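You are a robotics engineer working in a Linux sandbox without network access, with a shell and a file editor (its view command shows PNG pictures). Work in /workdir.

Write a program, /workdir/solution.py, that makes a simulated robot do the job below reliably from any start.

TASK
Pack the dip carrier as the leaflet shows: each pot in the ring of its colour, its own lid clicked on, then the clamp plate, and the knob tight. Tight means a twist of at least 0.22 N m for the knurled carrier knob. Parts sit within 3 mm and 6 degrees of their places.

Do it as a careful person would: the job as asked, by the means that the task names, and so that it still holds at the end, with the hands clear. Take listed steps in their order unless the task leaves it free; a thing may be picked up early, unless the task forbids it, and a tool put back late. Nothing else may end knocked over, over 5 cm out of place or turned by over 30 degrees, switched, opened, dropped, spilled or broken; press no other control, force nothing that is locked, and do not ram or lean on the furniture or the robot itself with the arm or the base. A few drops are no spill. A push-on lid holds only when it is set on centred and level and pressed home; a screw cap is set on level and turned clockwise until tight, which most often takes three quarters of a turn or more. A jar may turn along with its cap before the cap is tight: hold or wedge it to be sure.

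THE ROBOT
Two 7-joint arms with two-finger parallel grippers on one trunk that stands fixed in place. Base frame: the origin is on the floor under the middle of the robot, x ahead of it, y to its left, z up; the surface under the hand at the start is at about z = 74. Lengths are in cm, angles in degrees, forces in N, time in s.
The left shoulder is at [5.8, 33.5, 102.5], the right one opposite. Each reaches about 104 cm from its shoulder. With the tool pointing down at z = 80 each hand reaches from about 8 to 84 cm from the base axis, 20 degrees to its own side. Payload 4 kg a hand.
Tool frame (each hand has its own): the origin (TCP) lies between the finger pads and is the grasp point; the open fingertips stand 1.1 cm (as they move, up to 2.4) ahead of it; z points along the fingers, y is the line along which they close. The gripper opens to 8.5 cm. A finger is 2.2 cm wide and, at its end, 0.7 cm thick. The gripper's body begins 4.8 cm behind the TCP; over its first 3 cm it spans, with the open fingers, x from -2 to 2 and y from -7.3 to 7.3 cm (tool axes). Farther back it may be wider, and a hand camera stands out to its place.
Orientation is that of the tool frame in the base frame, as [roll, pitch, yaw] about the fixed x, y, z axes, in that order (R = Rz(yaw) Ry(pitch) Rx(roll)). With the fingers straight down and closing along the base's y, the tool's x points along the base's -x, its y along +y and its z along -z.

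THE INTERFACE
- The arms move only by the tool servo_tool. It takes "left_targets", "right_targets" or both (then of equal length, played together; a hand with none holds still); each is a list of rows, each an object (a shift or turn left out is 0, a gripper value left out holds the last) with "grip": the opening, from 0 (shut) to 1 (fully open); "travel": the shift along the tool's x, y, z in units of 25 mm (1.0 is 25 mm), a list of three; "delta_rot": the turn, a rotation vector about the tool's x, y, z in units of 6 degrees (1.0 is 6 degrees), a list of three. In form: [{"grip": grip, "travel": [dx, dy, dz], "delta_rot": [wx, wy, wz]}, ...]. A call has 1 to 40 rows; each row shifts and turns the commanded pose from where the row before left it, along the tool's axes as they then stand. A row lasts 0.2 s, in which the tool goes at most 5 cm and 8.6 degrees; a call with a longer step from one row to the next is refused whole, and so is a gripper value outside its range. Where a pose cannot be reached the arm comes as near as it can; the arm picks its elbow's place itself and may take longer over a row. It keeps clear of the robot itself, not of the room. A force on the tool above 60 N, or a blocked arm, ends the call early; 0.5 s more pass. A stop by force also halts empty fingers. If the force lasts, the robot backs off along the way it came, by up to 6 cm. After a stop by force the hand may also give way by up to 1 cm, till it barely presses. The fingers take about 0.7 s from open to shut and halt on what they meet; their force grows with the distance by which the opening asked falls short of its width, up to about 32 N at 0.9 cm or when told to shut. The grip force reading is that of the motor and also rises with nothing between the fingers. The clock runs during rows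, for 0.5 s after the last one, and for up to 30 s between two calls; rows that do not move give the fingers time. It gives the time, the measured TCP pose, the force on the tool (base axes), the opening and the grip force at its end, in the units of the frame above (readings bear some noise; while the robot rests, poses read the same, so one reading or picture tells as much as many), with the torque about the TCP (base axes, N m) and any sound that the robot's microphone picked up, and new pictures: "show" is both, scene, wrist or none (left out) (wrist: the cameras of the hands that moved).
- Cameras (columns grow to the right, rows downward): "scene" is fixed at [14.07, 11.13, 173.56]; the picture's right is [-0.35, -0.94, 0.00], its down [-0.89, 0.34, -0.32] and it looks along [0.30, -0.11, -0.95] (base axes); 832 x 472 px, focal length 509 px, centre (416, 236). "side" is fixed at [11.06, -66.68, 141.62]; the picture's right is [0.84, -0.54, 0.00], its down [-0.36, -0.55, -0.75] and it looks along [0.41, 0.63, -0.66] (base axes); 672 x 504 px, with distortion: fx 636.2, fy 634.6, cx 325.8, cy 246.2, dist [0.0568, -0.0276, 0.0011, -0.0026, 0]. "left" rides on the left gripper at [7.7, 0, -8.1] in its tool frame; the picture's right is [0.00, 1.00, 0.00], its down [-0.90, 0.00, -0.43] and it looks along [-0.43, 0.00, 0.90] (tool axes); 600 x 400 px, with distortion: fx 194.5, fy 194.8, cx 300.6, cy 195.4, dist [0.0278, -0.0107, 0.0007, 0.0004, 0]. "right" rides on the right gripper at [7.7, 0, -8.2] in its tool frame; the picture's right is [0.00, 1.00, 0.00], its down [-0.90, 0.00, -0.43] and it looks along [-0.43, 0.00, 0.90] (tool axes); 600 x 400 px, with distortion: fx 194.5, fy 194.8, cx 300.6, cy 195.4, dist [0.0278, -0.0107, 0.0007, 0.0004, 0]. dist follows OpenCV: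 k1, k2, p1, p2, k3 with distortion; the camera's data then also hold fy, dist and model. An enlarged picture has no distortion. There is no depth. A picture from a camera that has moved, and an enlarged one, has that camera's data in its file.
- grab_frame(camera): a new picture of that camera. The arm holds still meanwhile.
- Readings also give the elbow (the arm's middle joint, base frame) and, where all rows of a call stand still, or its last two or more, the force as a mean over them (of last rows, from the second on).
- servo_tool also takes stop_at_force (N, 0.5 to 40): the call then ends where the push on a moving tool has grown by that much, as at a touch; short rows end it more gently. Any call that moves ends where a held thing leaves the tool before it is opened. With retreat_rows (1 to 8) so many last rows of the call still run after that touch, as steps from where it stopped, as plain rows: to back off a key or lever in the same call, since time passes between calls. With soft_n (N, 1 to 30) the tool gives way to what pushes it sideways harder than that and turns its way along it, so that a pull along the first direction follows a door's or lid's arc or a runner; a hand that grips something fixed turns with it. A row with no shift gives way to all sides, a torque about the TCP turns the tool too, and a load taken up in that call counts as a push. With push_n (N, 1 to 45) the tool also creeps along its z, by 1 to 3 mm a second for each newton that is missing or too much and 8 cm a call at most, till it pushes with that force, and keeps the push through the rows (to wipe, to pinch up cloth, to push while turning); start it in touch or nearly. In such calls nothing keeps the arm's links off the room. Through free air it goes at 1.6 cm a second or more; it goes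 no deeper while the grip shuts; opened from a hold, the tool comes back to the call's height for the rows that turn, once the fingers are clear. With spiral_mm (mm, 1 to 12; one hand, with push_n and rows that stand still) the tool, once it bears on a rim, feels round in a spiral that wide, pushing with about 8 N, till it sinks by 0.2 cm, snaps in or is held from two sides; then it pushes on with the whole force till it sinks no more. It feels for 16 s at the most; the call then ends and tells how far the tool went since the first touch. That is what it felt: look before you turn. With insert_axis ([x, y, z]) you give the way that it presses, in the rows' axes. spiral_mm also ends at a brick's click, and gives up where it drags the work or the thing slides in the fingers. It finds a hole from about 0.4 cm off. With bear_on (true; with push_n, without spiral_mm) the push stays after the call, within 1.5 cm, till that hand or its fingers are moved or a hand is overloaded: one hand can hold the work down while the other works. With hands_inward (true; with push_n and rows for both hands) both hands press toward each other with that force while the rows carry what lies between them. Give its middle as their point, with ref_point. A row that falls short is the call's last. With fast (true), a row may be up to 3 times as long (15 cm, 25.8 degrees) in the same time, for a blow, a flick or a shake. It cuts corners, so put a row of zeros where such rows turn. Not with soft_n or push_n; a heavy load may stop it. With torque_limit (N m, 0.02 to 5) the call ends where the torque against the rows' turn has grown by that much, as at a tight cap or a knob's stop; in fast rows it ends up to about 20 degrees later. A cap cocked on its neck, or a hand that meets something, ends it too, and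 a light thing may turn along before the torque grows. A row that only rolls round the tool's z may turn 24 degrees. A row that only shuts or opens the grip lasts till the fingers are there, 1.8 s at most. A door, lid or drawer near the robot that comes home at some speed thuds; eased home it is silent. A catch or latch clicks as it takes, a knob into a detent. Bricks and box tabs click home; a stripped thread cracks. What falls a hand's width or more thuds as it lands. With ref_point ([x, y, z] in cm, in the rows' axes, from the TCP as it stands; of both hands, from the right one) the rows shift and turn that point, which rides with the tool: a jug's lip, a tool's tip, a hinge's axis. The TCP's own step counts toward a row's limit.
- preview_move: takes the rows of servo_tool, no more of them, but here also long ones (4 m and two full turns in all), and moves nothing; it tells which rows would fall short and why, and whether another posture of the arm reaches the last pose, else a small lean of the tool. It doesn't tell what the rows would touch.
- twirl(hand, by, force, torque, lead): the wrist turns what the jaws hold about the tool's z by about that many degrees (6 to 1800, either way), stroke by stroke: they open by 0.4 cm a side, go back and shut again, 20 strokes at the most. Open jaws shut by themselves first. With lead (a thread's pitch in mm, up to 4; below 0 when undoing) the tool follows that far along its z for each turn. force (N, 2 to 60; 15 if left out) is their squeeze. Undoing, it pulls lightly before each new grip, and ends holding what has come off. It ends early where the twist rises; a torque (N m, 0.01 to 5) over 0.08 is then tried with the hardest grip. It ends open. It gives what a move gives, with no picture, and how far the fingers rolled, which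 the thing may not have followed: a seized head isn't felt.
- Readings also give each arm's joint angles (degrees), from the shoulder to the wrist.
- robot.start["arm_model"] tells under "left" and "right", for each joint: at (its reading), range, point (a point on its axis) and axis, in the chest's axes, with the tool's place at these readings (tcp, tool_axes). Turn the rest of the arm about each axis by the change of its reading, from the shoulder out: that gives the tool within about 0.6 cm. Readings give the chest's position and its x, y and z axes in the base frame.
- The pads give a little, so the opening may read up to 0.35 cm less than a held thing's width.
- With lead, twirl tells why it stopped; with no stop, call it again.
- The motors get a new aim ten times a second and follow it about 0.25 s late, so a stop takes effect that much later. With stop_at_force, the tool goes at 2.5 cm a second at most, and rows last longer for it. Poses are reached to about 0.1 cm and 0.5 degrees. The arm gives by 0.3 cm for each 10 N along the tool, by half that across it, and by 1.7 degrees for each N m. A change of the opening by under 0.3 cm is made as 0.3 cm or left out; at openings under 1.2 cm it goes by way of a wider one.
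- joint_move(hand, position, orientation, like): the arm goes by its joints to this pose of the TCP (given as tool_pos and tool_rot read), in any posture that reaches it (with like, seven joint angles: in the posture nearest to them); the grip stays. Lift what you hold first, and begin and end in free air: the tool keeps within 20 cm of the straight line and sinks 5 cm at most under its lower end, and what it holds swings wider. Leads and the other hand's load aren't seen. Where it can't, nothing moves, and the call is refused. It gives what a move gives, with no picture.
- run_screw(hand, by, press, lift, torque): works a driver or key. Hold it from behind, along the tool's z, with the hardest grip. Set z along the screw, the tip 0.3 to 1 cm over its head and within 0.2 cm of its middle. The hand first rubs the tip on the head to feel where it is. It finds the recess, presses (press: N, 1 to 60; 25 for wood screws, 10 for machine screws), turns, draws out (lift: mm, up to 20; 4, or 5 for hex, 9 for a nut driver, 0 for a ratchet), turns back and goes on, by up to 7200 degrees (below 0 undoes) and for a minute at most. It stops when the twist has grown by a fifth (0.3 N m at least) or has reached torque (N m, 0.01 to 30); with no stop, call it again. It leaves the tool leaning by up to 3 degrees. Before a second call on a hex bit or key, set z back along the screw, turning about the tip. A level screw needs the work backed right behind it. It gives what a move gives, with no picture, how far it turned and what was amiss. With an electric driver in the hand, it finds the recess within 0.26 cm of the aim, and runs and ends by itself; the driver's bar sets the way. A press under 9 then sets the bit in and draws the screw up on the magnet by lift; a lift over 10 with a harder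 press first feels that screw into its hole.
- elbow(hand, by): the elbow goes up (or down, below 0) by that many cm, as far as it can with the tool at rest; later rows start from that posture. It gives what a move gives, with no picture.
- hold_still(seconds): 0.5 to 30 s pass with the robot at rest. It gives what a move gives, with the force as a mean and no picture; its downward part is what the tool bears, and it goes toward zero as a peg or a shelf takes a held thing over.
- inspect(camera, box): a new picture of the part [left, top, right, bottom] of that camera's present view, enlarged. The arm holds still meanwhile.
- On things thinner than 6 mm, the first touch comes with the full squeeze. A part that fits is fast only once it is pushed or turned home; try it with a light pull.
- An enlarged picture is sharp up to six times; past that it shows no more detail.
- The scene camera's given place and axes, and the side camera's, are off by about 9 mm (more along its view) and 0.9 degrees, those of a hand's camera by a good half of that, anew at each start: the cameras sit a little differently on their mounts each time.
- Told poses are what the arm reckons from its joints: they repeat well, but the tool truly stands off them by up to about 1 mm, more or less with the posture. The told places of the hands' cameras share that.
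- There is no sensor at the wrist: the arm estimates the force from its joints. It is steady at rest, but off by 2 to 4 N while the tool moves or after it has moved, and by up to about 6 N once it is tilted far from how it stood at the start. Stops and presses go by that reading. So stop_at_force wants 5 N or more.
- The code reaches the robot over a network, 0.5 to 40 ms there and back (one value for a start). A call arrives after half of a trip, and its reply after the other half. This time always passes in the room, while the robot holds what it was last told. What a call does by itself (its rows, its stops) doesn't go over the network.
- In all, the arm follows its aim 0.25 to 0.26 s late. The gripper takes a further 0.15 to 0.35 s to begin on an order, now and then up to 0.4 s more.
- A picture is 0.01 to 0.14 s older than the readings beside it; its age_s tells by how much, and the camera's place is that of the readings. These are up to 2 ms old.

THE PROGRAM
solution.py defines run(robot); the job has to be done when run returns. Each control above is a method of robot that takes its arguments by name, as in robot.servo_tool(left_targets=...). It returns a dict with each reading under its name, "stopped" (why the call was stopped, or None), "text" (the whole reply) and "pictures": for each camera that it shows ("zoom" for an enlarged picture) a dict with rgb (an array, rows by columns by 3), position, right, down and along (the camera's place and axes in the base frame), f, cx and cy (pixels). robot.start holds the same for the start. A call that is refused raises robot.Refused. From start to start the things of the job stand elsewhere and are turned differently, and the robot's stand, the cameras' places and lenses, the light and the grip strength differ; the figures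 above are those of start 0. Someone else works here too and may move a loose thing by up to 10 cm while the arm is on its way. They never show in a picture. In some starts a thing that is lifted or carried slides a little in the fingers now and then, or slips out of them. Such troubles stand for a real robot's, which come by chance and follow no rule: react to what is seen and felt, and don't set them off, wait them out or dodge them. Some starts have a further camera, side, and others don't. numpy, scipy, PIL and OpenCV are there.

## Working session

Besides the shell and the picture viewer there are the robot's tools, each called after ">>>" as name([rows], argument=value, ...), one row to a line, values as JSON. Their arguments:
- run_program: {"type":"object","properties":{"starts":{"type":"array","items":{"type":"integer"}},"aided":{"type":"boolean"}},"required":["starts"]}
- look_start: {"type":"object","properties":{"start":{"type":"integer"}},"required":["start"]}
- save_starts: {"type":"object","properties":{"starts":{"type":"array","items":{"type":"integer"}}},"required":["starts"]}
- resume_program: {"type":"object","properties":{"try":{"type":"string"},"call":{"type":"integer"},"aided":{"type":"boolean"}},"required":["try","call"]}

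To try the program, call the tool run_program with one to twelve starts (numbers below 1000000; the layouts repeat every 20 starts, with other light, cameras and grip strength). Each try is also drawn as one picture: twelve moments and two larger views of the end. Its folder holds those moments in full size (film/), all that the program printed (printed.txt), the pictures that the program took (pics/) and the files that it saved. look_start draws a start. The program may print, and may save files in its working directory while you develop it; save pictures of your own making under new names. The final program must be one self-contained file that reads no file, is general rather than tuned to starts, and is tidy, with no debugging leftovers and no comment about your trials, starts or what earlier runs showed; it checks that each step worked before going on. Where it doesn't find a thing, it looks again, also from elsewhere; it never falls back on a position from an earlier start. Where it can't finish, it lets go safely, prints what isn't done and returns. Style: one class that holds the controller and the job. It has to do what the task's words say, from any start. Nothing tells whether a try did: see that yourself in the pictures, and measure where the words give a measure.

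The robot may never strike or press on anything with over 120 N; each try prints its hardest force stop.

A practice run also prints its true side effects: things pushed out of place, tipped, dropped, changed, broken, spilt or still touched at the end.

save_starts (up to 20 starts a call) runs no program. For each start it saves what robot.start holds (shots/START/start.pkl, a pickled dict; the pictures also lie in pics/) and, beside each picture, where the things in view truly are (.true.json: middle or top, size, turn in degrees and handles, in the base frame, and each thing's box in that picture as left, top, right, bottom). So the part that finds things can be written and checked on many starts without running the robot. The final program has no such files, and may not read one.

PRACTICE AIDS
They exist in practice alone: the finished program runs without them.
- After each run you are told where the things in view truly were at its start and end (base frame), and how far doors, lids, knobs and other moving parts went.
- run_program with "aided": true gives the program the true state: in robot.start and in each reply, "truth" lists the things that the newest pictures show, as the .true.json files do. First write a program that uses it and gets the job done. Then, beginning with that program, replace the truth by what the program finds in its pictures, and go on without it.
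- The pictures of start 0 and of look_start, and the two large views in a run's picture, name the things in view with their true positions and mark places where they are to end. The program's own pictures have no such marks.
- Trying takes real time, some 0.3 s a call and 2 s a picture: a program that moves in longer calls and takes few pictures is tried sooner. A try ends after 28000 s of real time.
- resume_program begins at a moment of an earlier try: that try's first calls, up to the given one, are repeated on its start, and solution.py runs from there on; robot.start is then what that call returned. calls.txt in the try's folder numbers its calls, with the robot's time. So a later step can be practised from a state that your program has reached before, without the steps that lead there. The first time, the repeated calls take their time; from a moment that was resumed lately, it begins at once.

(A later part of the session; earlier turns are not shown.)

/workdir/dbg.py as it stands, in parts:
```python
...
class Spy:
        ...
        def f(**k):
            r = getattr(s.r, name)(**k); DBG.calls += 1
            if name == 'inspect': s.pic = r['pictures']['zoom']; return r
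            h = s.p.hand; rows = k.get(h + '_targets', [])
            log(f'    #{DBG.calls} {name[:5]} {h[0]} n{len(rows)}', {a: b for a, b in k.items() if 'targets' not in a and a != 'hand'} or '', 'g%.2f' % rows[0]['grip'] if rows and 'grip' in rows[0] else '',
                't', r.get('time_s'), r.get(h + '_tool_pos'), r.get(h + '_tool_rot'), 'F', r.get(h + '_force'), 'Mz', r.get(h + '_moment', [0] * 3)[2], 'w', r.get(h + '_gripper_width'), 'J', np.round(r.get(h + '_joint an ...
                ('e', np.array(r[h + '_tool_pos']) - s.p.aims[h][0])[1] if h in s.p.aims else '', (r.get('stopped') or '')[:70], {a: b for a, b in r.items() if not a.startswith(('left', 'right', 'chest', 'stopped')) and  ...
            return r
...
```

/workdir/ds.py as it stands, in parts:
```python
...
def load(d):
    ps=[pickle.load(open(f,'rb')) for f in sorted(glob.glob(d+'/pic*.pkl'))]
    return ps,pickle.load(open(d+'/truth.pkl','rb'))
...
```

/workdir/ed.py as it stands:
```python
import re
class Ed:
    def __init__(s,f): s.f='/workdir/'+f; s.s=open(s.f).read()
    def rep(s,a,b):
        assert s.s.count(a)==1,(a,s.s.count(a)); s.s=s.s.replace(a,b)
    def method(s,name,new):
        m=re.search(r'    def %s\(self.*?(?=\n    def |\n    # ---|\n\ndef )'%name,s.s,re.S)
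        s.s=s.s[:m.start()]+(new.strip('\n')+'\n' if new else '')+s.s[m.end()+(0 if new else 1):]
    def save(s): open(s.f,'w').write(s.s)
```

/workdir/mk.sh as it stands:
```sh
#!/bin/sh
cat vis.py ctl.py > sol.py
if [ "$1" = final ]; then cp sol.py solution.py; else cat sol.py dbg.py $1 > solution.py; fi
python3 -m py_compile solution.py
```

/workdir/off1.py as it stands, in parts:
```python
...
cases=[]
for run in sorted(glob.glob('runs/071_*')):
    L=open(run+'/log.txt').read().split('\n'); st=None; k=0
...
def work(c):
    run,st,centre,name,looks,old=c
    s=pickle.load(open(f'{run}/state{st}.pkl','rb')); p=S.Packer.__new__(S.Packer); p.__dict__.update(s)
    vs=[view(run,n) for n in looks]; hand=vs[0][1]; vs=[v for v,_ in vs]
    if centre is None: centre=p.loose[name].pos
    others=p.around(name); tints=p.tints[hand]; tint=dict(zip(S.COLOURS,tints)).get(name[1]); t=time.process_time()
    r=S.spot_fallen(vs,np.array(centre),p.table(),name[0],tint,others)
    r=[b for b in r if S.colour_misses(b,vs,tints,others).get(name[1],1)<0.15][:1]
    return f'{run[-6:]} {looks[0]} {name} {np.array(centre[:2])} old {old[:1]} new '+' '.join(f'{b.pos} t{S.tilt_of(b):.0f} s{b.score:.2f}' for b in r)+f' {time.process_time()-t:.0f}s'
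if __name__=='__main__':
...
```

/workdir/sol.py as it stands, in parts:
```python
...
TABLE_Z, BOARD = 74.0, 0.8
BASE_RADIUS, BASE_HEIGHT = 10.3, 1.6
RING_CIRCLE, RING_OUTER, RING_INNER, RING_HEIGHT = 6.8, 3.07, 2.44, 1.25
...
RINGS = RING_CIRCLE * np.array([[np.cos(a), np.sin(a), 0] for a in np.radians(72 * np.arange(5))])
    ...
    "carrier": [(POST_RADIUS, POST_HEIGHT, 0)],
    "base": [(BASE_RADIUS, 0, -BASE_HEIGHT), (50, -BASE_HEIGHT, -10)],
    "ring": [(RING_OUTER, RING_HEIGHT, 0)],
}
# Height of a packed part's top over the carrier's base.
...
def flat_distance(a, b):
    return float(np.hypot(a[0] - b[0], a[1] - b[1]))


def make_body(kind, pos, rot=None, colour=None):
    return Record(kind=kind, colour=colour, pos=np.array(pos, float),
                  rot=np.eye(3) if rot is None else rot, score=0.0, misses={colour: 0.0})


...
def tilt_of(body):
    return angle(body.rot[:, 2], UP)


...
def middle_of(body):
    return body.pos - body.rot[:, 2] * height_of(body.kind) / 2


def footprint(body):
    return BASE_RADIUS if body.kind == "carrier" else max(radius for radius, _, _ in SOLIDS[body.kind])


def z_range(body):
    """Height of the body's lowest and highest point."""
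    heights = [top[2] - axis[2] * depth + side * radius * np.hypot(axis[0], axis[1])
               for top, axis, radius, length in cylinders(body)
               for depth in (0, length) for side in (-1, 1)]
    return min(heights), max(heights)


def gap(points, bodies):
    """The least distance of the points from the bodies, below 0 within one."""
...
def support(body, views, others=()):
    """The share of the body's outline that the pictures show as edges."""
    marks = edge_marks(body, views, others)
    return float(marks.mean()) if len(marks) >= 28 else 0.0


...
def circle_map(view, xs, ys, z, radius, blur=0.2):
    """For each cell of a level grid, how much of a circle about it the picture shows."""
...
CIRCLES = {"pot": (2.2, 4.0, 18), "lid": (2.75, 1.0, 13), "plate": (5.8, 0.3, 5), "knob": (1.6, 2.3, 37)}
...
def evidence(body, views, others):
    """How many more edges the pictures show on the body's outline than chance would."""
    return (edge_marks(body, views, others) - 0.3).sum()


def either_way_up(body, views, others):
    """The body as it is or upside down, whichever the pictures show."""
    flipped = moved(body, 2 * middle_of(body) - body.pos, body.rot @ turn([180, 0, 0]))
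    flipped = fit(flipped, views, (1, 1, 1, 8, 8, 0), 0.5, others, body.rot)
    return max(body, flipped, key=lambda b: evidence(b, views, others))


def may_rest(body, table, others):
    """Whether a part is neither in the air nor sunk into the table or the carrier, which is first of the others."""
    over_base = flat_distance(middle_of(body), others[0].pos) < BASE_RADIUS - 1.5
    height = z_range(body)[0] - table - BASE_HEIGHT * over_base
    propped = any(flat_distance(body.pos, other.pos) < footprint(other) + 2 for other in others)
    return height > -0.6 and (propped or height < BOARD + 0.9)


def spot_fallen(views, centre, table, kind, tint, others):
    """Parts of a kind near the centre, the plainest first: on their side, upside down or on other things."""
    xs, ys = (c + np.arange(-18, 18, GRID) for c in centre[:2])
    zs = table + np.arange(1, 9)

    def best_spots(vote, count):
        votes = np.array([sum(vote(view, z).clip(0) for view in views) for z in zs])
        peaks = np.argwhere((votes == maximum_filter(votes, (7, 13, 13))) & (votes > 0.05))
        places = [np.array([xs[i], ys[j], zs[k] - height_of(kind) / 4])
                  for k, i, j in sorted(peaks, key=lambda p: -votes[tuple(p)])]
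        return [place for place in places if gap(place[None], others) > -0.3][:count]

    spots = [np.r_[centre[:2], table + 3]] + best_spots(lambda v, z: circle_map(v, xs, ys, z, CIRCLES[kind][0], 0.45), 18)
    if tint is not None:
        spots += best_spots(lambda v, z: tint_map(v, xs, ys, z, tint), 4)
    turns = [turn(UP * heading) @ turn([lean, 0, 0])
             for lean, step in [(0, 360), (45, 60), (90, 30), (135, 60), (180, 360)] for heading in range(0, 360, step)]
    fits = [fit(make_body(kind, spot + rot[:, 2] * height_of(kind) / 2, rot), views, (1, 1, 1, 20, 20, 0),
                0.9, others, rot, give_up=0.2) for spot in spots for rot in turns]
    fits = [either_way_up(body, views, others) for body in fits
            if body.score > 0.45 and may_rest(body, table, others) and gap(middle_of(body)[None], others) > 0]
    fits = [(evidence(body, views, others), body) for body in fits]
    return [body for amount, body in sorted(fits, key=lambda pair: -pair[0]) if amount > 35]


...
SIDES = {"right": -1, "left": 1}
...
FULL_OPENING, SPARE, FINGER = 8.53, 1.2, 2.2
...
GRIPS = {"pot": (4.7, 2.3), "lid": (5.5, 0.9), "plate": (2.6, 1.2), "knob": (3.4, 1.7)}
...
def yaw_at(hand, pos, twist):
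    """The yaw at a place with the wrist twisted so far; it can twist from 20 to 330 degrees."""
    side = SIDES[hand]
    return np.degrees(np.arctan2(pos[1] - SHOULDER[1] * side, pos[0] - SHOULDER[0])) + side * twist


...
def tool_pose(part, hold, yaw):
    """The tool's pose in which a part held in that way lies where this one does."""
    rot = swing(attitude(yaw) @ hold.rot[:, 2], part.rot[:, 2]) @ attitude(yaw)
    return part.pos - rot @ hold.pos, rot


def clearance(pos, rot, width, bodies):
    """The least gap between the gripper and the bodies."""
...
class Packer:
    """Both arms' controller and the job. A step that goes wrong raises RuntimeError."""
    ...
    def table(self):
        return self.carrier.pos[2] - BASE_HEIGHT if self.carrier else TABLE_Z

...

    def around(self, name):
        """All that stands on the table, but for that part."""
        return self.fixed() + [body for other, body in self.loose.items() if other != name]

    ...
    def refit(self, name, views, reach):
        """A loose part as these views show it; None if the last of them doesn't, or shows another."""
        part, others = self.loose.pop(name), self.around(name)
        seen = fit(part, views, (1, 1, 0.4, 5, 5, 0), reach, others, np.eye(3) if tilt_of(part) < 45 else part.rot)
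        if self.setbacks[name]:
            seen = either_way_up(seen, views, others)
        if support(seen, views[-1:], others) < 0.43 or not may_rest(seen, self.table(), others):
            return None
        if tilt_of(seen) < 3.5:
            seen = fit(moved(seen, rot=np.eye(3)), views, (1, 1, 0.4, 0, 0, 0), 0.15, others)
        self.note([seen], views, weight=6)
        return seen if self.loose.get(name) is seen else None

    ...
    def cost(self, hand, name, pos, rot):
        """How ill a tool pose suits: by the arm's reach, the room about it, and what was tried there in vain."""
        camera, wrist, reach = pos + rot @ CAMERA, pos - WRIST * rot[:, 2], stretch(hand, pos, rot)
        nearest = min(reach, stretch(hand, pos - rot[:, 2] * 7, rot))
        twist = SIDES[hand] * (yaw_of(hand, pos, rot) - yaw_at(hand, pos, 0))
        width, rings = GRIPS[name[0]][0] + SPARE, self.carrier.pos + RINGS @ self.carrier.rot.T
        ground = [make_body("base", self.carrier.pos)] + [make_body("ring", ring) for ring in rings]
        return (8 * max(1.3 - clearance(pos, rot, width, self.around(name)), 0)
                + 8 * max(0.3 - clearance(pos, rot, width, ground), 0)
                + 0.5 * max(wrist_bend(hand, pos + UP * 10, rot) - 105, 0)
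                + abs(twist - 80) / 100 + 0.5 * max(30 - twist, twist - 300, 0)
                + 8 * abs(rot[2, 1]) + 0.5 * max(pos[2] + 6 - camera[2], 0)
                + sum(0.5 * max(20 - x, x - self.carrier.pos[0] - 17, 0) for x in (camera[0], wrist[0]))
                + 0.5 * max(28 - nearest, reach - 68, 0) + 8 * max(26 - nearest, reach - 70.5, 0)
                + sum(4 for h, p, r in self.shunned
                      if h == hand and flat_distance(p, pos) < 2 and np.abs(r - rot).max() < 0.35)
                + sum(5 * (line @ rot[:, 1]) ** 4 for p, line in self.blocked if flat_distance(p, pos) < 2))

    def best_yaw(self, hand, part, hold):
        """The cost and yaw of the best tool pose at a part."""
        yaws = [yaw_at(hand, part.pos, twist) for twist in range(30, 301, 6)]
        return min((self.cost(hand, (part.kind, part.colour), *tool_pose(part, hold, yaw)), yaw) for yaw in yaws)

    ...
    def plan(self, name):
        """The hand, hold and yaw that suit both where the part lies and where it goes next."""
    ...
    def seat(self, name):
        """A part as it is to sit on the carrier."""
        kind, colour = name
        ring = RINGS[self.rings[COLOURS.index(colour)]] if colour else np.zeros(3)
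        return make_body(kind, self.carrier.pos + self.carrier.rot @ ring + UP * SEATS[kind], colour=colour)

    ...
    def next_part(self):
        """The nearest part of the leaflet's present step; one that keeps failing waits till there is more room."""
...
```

```bash
cd /workdir; f=runs/072_start900003/log.txt; n=$(grep -n "DROP ('pot', 'blue')" $f | cut -d: -f1); tail -n +$n $f | grep -E "^(  PLAN|!! pack|DROP|> survey)|fit blue|fallen" | cut -c1-110 | head -60
```

```text
DROP ('pot', 'blue') [ 39.23 -12.71  85.14] from carrier [ -3.78 -13.6    9.6 ]
!! pack: DROP
  PLAN blue pot [ 39.29 -12.66  85.32] t0.1 s0.00 right lean 0 twist 78 d 41.8 clear 4.0 cpu 0.1
      fit blue pot [ 40.39 -12.22  85.17] t7.7 s0.20 d [ 1.1   0.44 -0.16] pics [90]
      fit blue pot [ 40.38 -12.78  80.96] t172.2 s0.27 d [-0.11 -0.04 -0.25] pics [90]
> survey ('pot', 'blue') (after call 337)
      spot_fallen  pot [ 38.17 -16.81  79.88] t0.5 s0.61
  PLAN blue pot [ 38.17 -16.81  79.88] t0.5 s0.61 right lean 0 twist 78 d 37.4 clear 4.9 cpu 0.1
      fit blue pot [ 38.19 -16.82  79.88] t0.2 s0.80 d [ 0.02 -0.02  0.  ] pics [95]
      fit blue pot [ 38.19 -16.81  76.09] t178.3 s0.77 d [-0.01  0.01  0.21] pics [95]
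> survey ('pot', 'blue') (after call 349)
      spot_fallen  pot [ 38.17 -16.81  79.86] t0.9 s0.64
  PLAN blue pot [ 38.17 -16.81  79.86] t0.9 s0.64 right lean 0 twist 102 d 37.4 clear 4.8 cpu 0.1
      fit blue pot [ 38.18 -16.83  79.87] t0.2 s0.77 d [ 0.01 -0.02  0.02] pics [100]
      fit blue pot [ 38.21 -16.83  75.88] t178.9 s0.76 d [0.01 0.01 0.  ] pics [100]
> survey ('pot', 'blue') (after call 361)
      spot_fallen  pot [ 38.18 -16.79  79.86] t0.8 s0.64
  PLAN blue pot [ 38.18 -16.79  79.86] t0.8 s0.64 right lean 0 twist 48 d 37.5 clear 2.0 cpu 0.1
      fit blue pot [ 38.16 -16.83  79.84] t0.1 s0.79 d [-0.02 -0.04 -0.02] pics [105]
      fit blue pot [ 38.16 -16.82  75.98] t178.6 s0.74 d [-0.    0.01  0.14] pics [105]
      fit blue pot [ 38.16 -16.83  79.83] t0.0 s0.79 d [ 0.  0. -0.] pics [105]
      fit blue pot [ 38.15 -16.84  79.88] t0.1 s0.77 d [-0.01 -0.01  0.05] pics [105, 106]
      fit blue pot [ 38.17 -16.85  75.91] t178.6 s0.75 d [ 0.02 -0.    0.03] pics [105, 106]
!! pack: it wasn't seen well enough to take it
> survey (44, -27) ('pot', 'blue') (after call 389)
  PLAN blue pot [ 38.42 -16.51  78.8 ] t9.1 s0.44 right lean 0 twist 150 d 41.7 clear 3.1 cpu 0.1
      fit blue pot [ 38.07 -16.98  79.61] t1.7 s0.69 d [-0.35 -0.47  0.81] pics [116]
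      fit blue pot [ 38.13 -16.91  75.64] t179.3 s0.79 d [-0.02 -0.01  0.03] pics [116]
      fit blue pot [ 38.15 -16.89  79.72] t0.0 s0.68 d [0.08 0.1  0.11] pics [116]
      fit blue pot [ 38.18 -16.85  79.82] t0.2 s0.77 d [0.04 0.04 0.1 ] pics [116, 117]
      fit blue pot [ 38.16 -16.88  75.73] t179.2 s0.84 d [-0.02 -0.02 -0.09] pics [116, 117]
> survey ('pot', 'blue') (after call 405)
      spot_fallen  pot [ 38.19 -16.82  79.83] t0.7 s0.63
  PLAN blue pot [ 38.19 -16.82  79.83] t0.7 s0.63 right lean 0 twist 126 d 37.4 clear 1.9 cpu 0.2
      fit blue pot [ 38.2  -16.84  79.83] t0.1 s0.72 d [ 0.02 -0.03 -0.  ] pics [122]
      fit blue pot [ 38.2  -16.85  75.78] t179.1 s0.78 d [-0.   -0.   -0.05] pics [122]
      fit blue pot [ 38.21 -16.84  79.84] t0.0 s0.71 d [0.   0.   0.01] pics [122]
      fit blue pot [ 38.2  -16.83  79.86] t0.0 s0.79 d [-0.01  0.01  0.02] pics [122, 123]
      fit blue pot [ 38.2  -16.84  75.8 ] t179.1 s0.80 d [ 0.   -0.01 -0.06] pics [122, 123]
> survey ('pot', 'blue') (after call 422)
      spot_fallen  pot [ 38.18 -16.81  79.88] t0.7 s0.64
  PLAN blue pot [ 38.18 -16.81  79.88] t0.7 s0.64 right lean 0 twist 180 d 37.5 clear 5.1 cpu 0.2
      fit blue pot [ 38.18 -16.82  79.83] t0.1 s0.70 d [ 0.   -0.01 -0.05] pics [128]
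      fit blue pot [ 37.99 -16.88  74.74] t178.6 s0.69 d [-0.18 -0.06 -1.09] pics [128]
> survey ('pot', 'blue') (after call 435)
      spot_fallen  pot [ 27.18 -18.32  82.77] t84.1 s0.62
  PLAN blue pot [ 38.15 -16.85  79.53] t13.0 s0.43 right lean 0 twist 204 d 43.9 clear 3.2 cpu 0.4
      fit blue pot [ 38.13 -16.83  79.79] t0.3 s0.69 d [-0.02  0.02  0.26] pics [133]
      fit blue pot [ 38.11 -16.86  75.73] t179.2 s0.68 d [-0.02 -0.   -0.06] pics [133]
!! pack: it wasn't seen well enough to take it
> survey (44, -27) ('pot', 'blue') (after call 458)
      spot_fallen  pot [ 38.17 -16.84  79.84] t0.3 s0.66
  PLAN blue pot [ 38.17 -16.84  79.84] t0.3 s0.66 right lean 0 twist 228 d 37.2 clear 2.0 cpu 0.3
      fit blue pot [ 38.19 -16.84  79.89] t0.5 s0.83 d [0.02 0.   0.05] pics [143]
      fit blue pot [ 38.18 -16.87  76.05] t178.8 s0.82 d [ 0.01 -0.    0.16] pics [143]
      fit blue pot [ 38.18 -16.84  79.89] t0.0 s0.82 d [-0.   -0.01  0.  ] pics [143]
      fit blue pot [ 38.18 -16.84  79.87] t0.4 s0.85 d [-0.01  0.01 -0.02] pics [143, 144]
      fit blue pot [ 38.16 -16.85  75.9 ] t178.8 s0.80 d [-0.02  0.01  0.03] pics [143, 144]
> survey ('pot', 'blue') (after call 474)
  PLAN blue pot [ 38.18 -16.98  79.35] t12.7 s0.44 right lean 8 twist 30 d 47.2 clear 3.4 cpu 0.5
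```

```bash
cd /workdir; cat > e43.py <<'E'
from ed import Ed
v=Ed('vis.py')
v.rep('''    "base": [(BASE_RADIUS, 0, -BASE_HEIGHT), (50, -BASE_HEIGHT, -10)],
    "ring": [(RING_OUTER, RING_HEIGHT, 0)],
''','''    "base": [(BASE_RADIUS, 0, -BASE_HEIGHT)],
    "ring": [(RING_OUTER, RING_HEIGHT, 0)],
    "table": [(50, 0, -50)],
''')
a=v.s.index('def may_rest'); b=v.s.index('def spot_fallen')
v.s=v.s[:a]+'''def may_rest(body, table, others):
    """Whether a part can lie so: not sunk into table or carrier, and high up or aslant only by one of the others."""
    middle, carrier = middle_of(body), others[0]
    height = z_range(body)[0] - table - BASE_HEIGHT * (flat_distance(middle, carrier.pos) < BASE_RADIUS - 1.5)
    aslant = body.kind != "knob" and 30 < tilt_of(body) % 90 < 60
    propped = any(flat_distance(middle, other.pos) < footprint(other) + footprint(body) + 0.5 for other in others)
    return height > -0.6 and (propped or (height < BOARD + 1.5 and not aslant))


'''+v.s[b:]
v.rep('''    spots = [np.r_[centre[:2], table + 3]] + best_spots(lambda v, z: circle_map(v, xs, ys, z, CIRCLES[kind][0], 0.45), 18)
''','''    spots = [np.r_[centre[:2], table + 3]]
    spots += best_spots(lambda v, z: circle_map(v, xs, ys, z, CIRCLES[kind][0], 0.45), 18)
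''')
v.rep('''    fits = [either_way_up(body, views, others) for body in fits
            if body.score > 0.45 and may_rest(body, table, others) and gap(middle_of(body)[None], others) > 0]
    fits = [(evidence(body, views, others), body) for body in fits]
''','''    fits = [either_way_up(body, views, others) for body in fits if body.score > 0.45]
    fits = [(evidence(body, views, others), body) for body in fits
            if may_rest(body, table, others) and gap(middle_of(body)[None], others) > 0]
''')
v.save()
e=Ed('ctl.py')
e.rep('''        if support(seen, views[-1:], others) < 0.43 or not may_rest(seen, self.table(), others):
''','''        if support(seen, views[-1:], others) < (0.43 if may_rest(seen, self.table(), others) else 0.62):
''')
e.rep('''        width, rings = GRIPS[name[0]][0] + SPARE, self.carrier.pos + RINGS @ self.carrier.rot.T
        ground = [make_body("base", self.carrier.pos)] + [make_body("ring", ring) for ring in rings]
        return (8 * max(1.3 - clearance(pos, rot, width, self.around(name)), 0)
                + 8 * max(0.3 - clearance(pos, rot, width, ground), 0)
''','''        width = GRIPS[name[0]][0] + SPARE
        over_ground = clearance(pos, rot, width, self.ground(pos))
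        return (8 * max(1.3 - clearance(pos, rot, width, self.around(name)), 0)
                + 8 * max(0.3 - over_ground, 0) + 40 * max(-1.2 - over_ground, 0)
''')
e.rep('''    def around(self, name):''','''    def ground(self, pos):
        """What parts lie on: the table under that place, the carrier's base and its rings."""
        return ([make_body("table", np.r_[pos[:2], self.table()]), make_body("base", self.carrier.pos)]
                + [make_body("ring", self.carrier.pos + self.carrier.rot @ ring) for ring in RINGS])

    def around(self, name):''')
e.save()
E
python3 e43.py; ./mk.sh final; awk 'length>120{print FILENAME": "FNR}' vis.py ctl.py
sed -i "s#runs/071_\*#runs/07[12]_*#; s#{run\[-6:\]}#{run[5:8]} {run[-6:]}#" off1.py
cat > off2.py <<'E'
# plans old vs new on all saved states
import sys,glob,pickle,re,numpy as np,importlib.util
import sol as N, final_v3 as O
from multiprocessing import Pool
def desc(M,s,name):
    p=M.Packer.__new__(M.Packer); p.__dict__.update(s); r=p.plan(name); part=p.loose[name]; pos,rot=M.tool_pose(part,r[1],r[2])
    y2=p.best_yaw(r[0],p.seat(name),r[1])[1]
    return (r[0][0],round(np.degrees(np.arctan2(r[1].rot[0,2],-r[1].rot[2,2]))),round((r[2]-M.yaw_at(r[0],part.pos,0))*M.SIDES[r[0]]),round(y2))
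def work(f):
    s=pickle.load(open(f,'rb')); p=N.Packer.__new__(N.Packer); p.__dict__.update(s); name=p.next_part()
    if name not in p.loose or p.loose[name].score==0 or p.setbacks[name]: return None
    a,b=desc(O,s,name),desc(N,s,name); part=p.loose[name]
    return (a==b, f'{f[5:]} {name} {part.pos.round(1)} t{N.tilt_of(part):.0f} {a} {b}')
if __name__=='__main__':
    fs=sorted(glob.glob('runs/07[12]_*/state*.pkl'))
    with Pool(2) as P: R=[r for r in P.map(work,fs) if r]
    print(len(R),sum(r[0] for r in R)); [print(r[1]) for r in R if not r[0]]
E
OMP_NUM_THREADS=1 timeout 560 python3 off2.py
```

```text
212 212
```

```bash
cd /workdir && ls && cat mk.sh && wc -l vis.py ctl.py solution.py && ./mk.sh final && diff <(cat solution.py) final_v3.py | head -400
```

```text
__pycache__
all.txt
c1.py
c2.py
c3.py
c4.py
c5.py
c6.py
cal.pkl
cal0.pkl
col.pkl
ctl.py
ctl_v1.py
ctl_v2.py
ctl_v3.py
ctl_v4.py
ctl_v5.py
ctl_v6.py
ctl_v7.py
dbg.py
ds.py
e1.py
e10.py
e11.py
e2.py
e3.py
e4.py
e40.py
e41.py
e42.py
e43.py
e5.py
e6.py
e7.py
e8.py
e9.py
ed.py
f1.py
f2.py
final_v1.py
final_v2.py
final_v3.py
fit0.py
j6.npy
j6.py
k1.py
k10.py
k11.py
k12.py
k13.py
k14.py
k15.py
k16.py
k17.py
k18.py
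k19.py
k2.py
k20.py
k21.py
k22.py
k23.py
k24.py
k25.py
k26.py
k27.py
k28.py
k29.py
k3.py
k30.py
k31.py
k4.py
k5.py
k6.py
k7.py
k8.py
k9.py
lg.sh
lib.py
m412.png
mk.sh
mont.py
off1.py
off2.py
p1.py
p2.py
p3.py
p4.py
p5.py
p6.py
p7.py
pics
pv.py
r1.py
r2.py
res.pkl
runs
sc.py
sc2.py
shots
sol.py
solution.py
start0
stress.py
t1.py
t10.py
t11.py
t12.py
t13.py
t14.py
t15.py
t2.py
t3.py
t4.py
t5.py
t6.py
t7.py
t8.py
t9.py
tmp.png
v
vis.py
vis_v1.py
vis_v2.py
vis_v3.py
vis_v4.py
vis_v7.py
x0.pkl
x1.pkl
#!/bin/sh
cat vis.py ctl.py > sol.py
if [ "$1" = final ]; then cp sol.py solution.py; else cat sol.py dbg.py $1 > solution.py; fi
python3 -m py_compile solution.py
   556 vis.py
   734 ctl.py
  1290 solution.py
  2580 total
31,33d30
<     "base": [(BASE_RADIUS, 0, -BASE_HEIGHT)],
<     "ring": [(RING_OUTER, RING_HEIGHT, 0)],
<     "table": [(50, 0, -50)],
348,359d344
< def grid_pixels(view, xs, ys, z):
<     return project(view, np.stack([*np.meshgrid(xs, ys, indexing="ij"), np.full((len(xs), len(ys)), z)], -1))
< 
< 
< def tint_map(view, xs, ys, z, tint):
<     """For each cell of a level grid, how much of its surroundings the picture shows in that colour."""
<     pixels = grid_pixels(view, xs, ys, z)
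<     rgb = sample(view.rgb, pixels) + 2
<     miss = np.linalg.norm(rgb / rgb.sum(2, keepdims=True) - tint, axis=2)
<     return cv2.GaussianBlur(np.exp(-(miss / 0.08) ** 2) * in_frame(view, pixels), (0, 0), 1.3 / GRID)
< 
< 
362c347
<     pixels = grid_pixels(view, xs, ys, z)
---
>     pixels = project(view, np.stack([*np.meshgrid(xs, ys, indexing="ij"), np.full((len(xs), len(ys)), z)], -1))
491,500c476
< def may_rest(body, table, others):
<     """Whether a part can lie so: not sunk into table or carrier, and high up or aslant only by one of the others."""
<     middle, carrier = middle_of(body), others[0]
<     height = z_range(body)[0] - table - BASE_HEIGHT * (flat_distance(middle, carrier.pos) < BASE_RADIUS - 1.5)
<     aslant = body.kind != "knob" and 30 < tilt_of(body) % 90 < 60
<     propped = any(flat_distance(middle, other.pos) < footprint(other) + footprint(body) + 0.5 for other in others)
<     return height > -0.6 and (propped or (height < BOARD + 1.5 and not aslant))
< 
< 
< def spot_fallen(views, centre, table, kind, tint, others):
---
> def spot_fallen(views, centre, table, kind, others):
504,515c480,484
< 
<     def best_spots(vote, count):
<         votes = np.array([sum(vote(view, z).clip(0) for view in views) for z in zs])
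<         peaks = np.argwhere((votes == maximum_filter(votes, (7, 13, 13))) & (votes > 0.05))
<         places = [np.array([xs[i], ys[j], zs[k] - height_of(kind) / 4])
<                   for k, i, j in sorted(peaks, key=lambda p: -votes[tuple(p)])]
<         return [place for place in places if gap(place[None], others) > -0.3][:count]
< 
<     spots = [np.r_[centre[:2], table + 3]]
<     spots += best_spots(lambda v, z: circle_map(v, xs, ys, z, CIRCLES[kind][0], 0.45), 18)
<     if tint is not None:
<         spots += best_spots(lambda v, z: tint_map(v, xs, ys, z, tint), 4)
---
>     votes = np.array([sum(circle_map(v, xs, ys, z, CIRCLES[kind][0], 0.45).clip(0) for v in views) for z in zs])
>     peaks = np.argwhere((votes == maximum_filter(votes, (7, 13, 13))) & (votes > 0.05))
>     spots = [np.array([xs[i], ys[j], zs[k] - height_of(kind) / 4])
>              for k, i, j in sorted(peaks, key=lambda p: -votes[tuple(p)])]
>     spots = [np.r_[centre[:2], table + 3]] + [spot for spot in spots if gap(spot[None], others) > -0.3][:18]
517a487,492
> 
>     def may_rest(body):
>         height = z_range(body)[0] - table
>         propped = any(flat_distance(body.pos, other.pos) < footprint(other) + 2 for other in others)
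>         return -0.5 < height and (propped or height < BOARD + 0.8) and gap(middle_of(body)[None], others) > 0
> 
520,522c495,496
<     fits = [either_way_up(body, views, others) for body in fits if body.score > 0.45]
<     fits = [(evidence(body, views, others), body) for body in fits
<             if may_rest(body, table, others) and gap(middle_of(body)[None], others) > 0]
---
>     fits = [either_way_up(body, views, others) for body in fits if body.score > 0.45 and may_rest(body)]
>     fits = [(evidence(body, views, others), body) for body in fits]
562c536
< SHOULDER, UPPER_ARM, FOREARM, WRIST = np.array([5.8, 33.5, 102.5]), 42.1, 31.4, 31.0
---
> SHOULDER, WRIST = np.array([5.8, 33.5, 102.5]), 31.0
605,611d578
< def wrist_bend(hand, pos, rot):
<     """The angle between forearm and tool, with the elbow up; the wrist allows 117 degrees."""
<     line, reach = pos - WRIST * rot[:, 2] - SHOULDER * [1, SIDES[hand], 1], stretch(hand, pos, rot)
<     dip = np.arccos(np.clip((reach ** 2 + FOREARM ** 2 - UPPER_ARM ** 2) / (2 * reach * FOREARM), -1, 1))
<     return angle(turn(unit(np.cross(UP, line)) * np.degrees(dip)) @ line, rot[:, 2])
< 
< 
730c697
<             self.aims.pop(self.hand, None)
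---
>             self.aims.pop(self.hand)
747c714
<         """Take the tool up to that height; a leaning one is first drawn back along itself, then set upright."""
---
>         """Draw the tool back along itself, then up to that height."""
750,752c717,718
<             if angle(rot[:, 2], -UP) > 3:
<                 self.play(self.rows_to([pos - rot[:, 2] * 4], pace=2.0))
<             self.move(np.r_[self.aim()[0][:2], z], swing(-rot[:, 2], UP) @ rot, pace=2.0, within=2)
---
>             clear = pos - rot[:, 2] * min((z - pos[2]) / -rot[2, 2], 5)
>             self.move(np.r_[clear[:2], z], via=[clear], pace=2.0, within=2)
843,847d808
<     def ground(self, pos):
<         """What parts lie on: the table under that place, the carrier's base and its rings."""
<         return ([make_body("table", np.r_[pos[:2], self.table()]), make_body("base", self.carrier.pos)]
<                 + [make_body("ring", self.carrier.pos + self.carrier.rot @ ring) for ring in RINGS])
< 
863,866c824,826
<             others, tints = self.around(wanted), self.tints[self.hand]
<             tint = dict(zip(COLOURS, tints)).get(wanted[1])
<             fallen = (body for body in spot_fallen(views, centre, self.table(), wanted[0], tint, others)
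<                       if colour_misses(body, views, tints, others).get(wanted[1], 1) < 0.15)
---
>             others = self.around(wanted)
>             fallen = (body for body in spot_fallen(views, centre, self.table(), wanted[0], others)
>                       if colour_misses(body, views, self.tints[self.hand], others).get(wanted[1], 1) < 0.15)
885,887c845,847
<     def search(self, names, last=None):
<         """Survey more and more of the table until these parts are known, from where one was last seen outward."""
<         for centre in AREAS if last is None else sorted([last, *AREAS], key=lambda area: flat_distance(area, last)):
---
>     def search(self, names, first=()):
>         """Survey more and more of the table, until these parts are known."""
>         for centre in [*first, *AREAS]:
898c858
<         if support(seen, views[-1:], others) < (0.43 if may_rest(seen, self.table(), others) else 0.62):
---
>         if support(seen, views[-1:], others) < 0.43:
910d869
<         nearest = min(reach, stretch(hand, pos - rot[:, 2] * 7, rot))
912,916c871
<         width = GRIPS[name[0]][0] + SPARE
<         over_ground = clearance(pos, rot, width, self.ground(pos))
<         return (8 * max(1.3 - clearance(pos, rot, width, self.around(name)), 0)
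<                 + 8 * max(0.3 - over_ground, 0) + 40 * max(-1.2 - over_ground, 0)
<                 + 0.5 * max(wrist_bend(hand, pos + UP * 10, rot) - 105, 0)
---
>         return (8 * max(1.3 - clearance(pos, rot, GRIPS[name[0]][0] + SPARE, self.around(name)), 0)
920c875
<                 + 0.5 * max(28 - nearest, reach - 68, 0) + 8 * max(26 - nearest, reach - 70.5, 0)
---
>                 + 0.5 * max(28 - reach, reach - 68, 0) + 8 * max(26 - reach, reach - 70.5, 0)
960c915
<         last = None
---
>         last = []
985c940
<             last = part.pos
---
>             last = [part.pos]
996,999c951
<             short = self.feel(pos, force=7)
<             if short < (0.7 if 45 < tilt_of(part) < 135 else 0.3):
<                 if short > 0.3:
<                     self.move(pos - rot[:, 2] * (short + 0.25), within=0.15)
---
>             if self.feel(pos, force=7) < 0.3:
```

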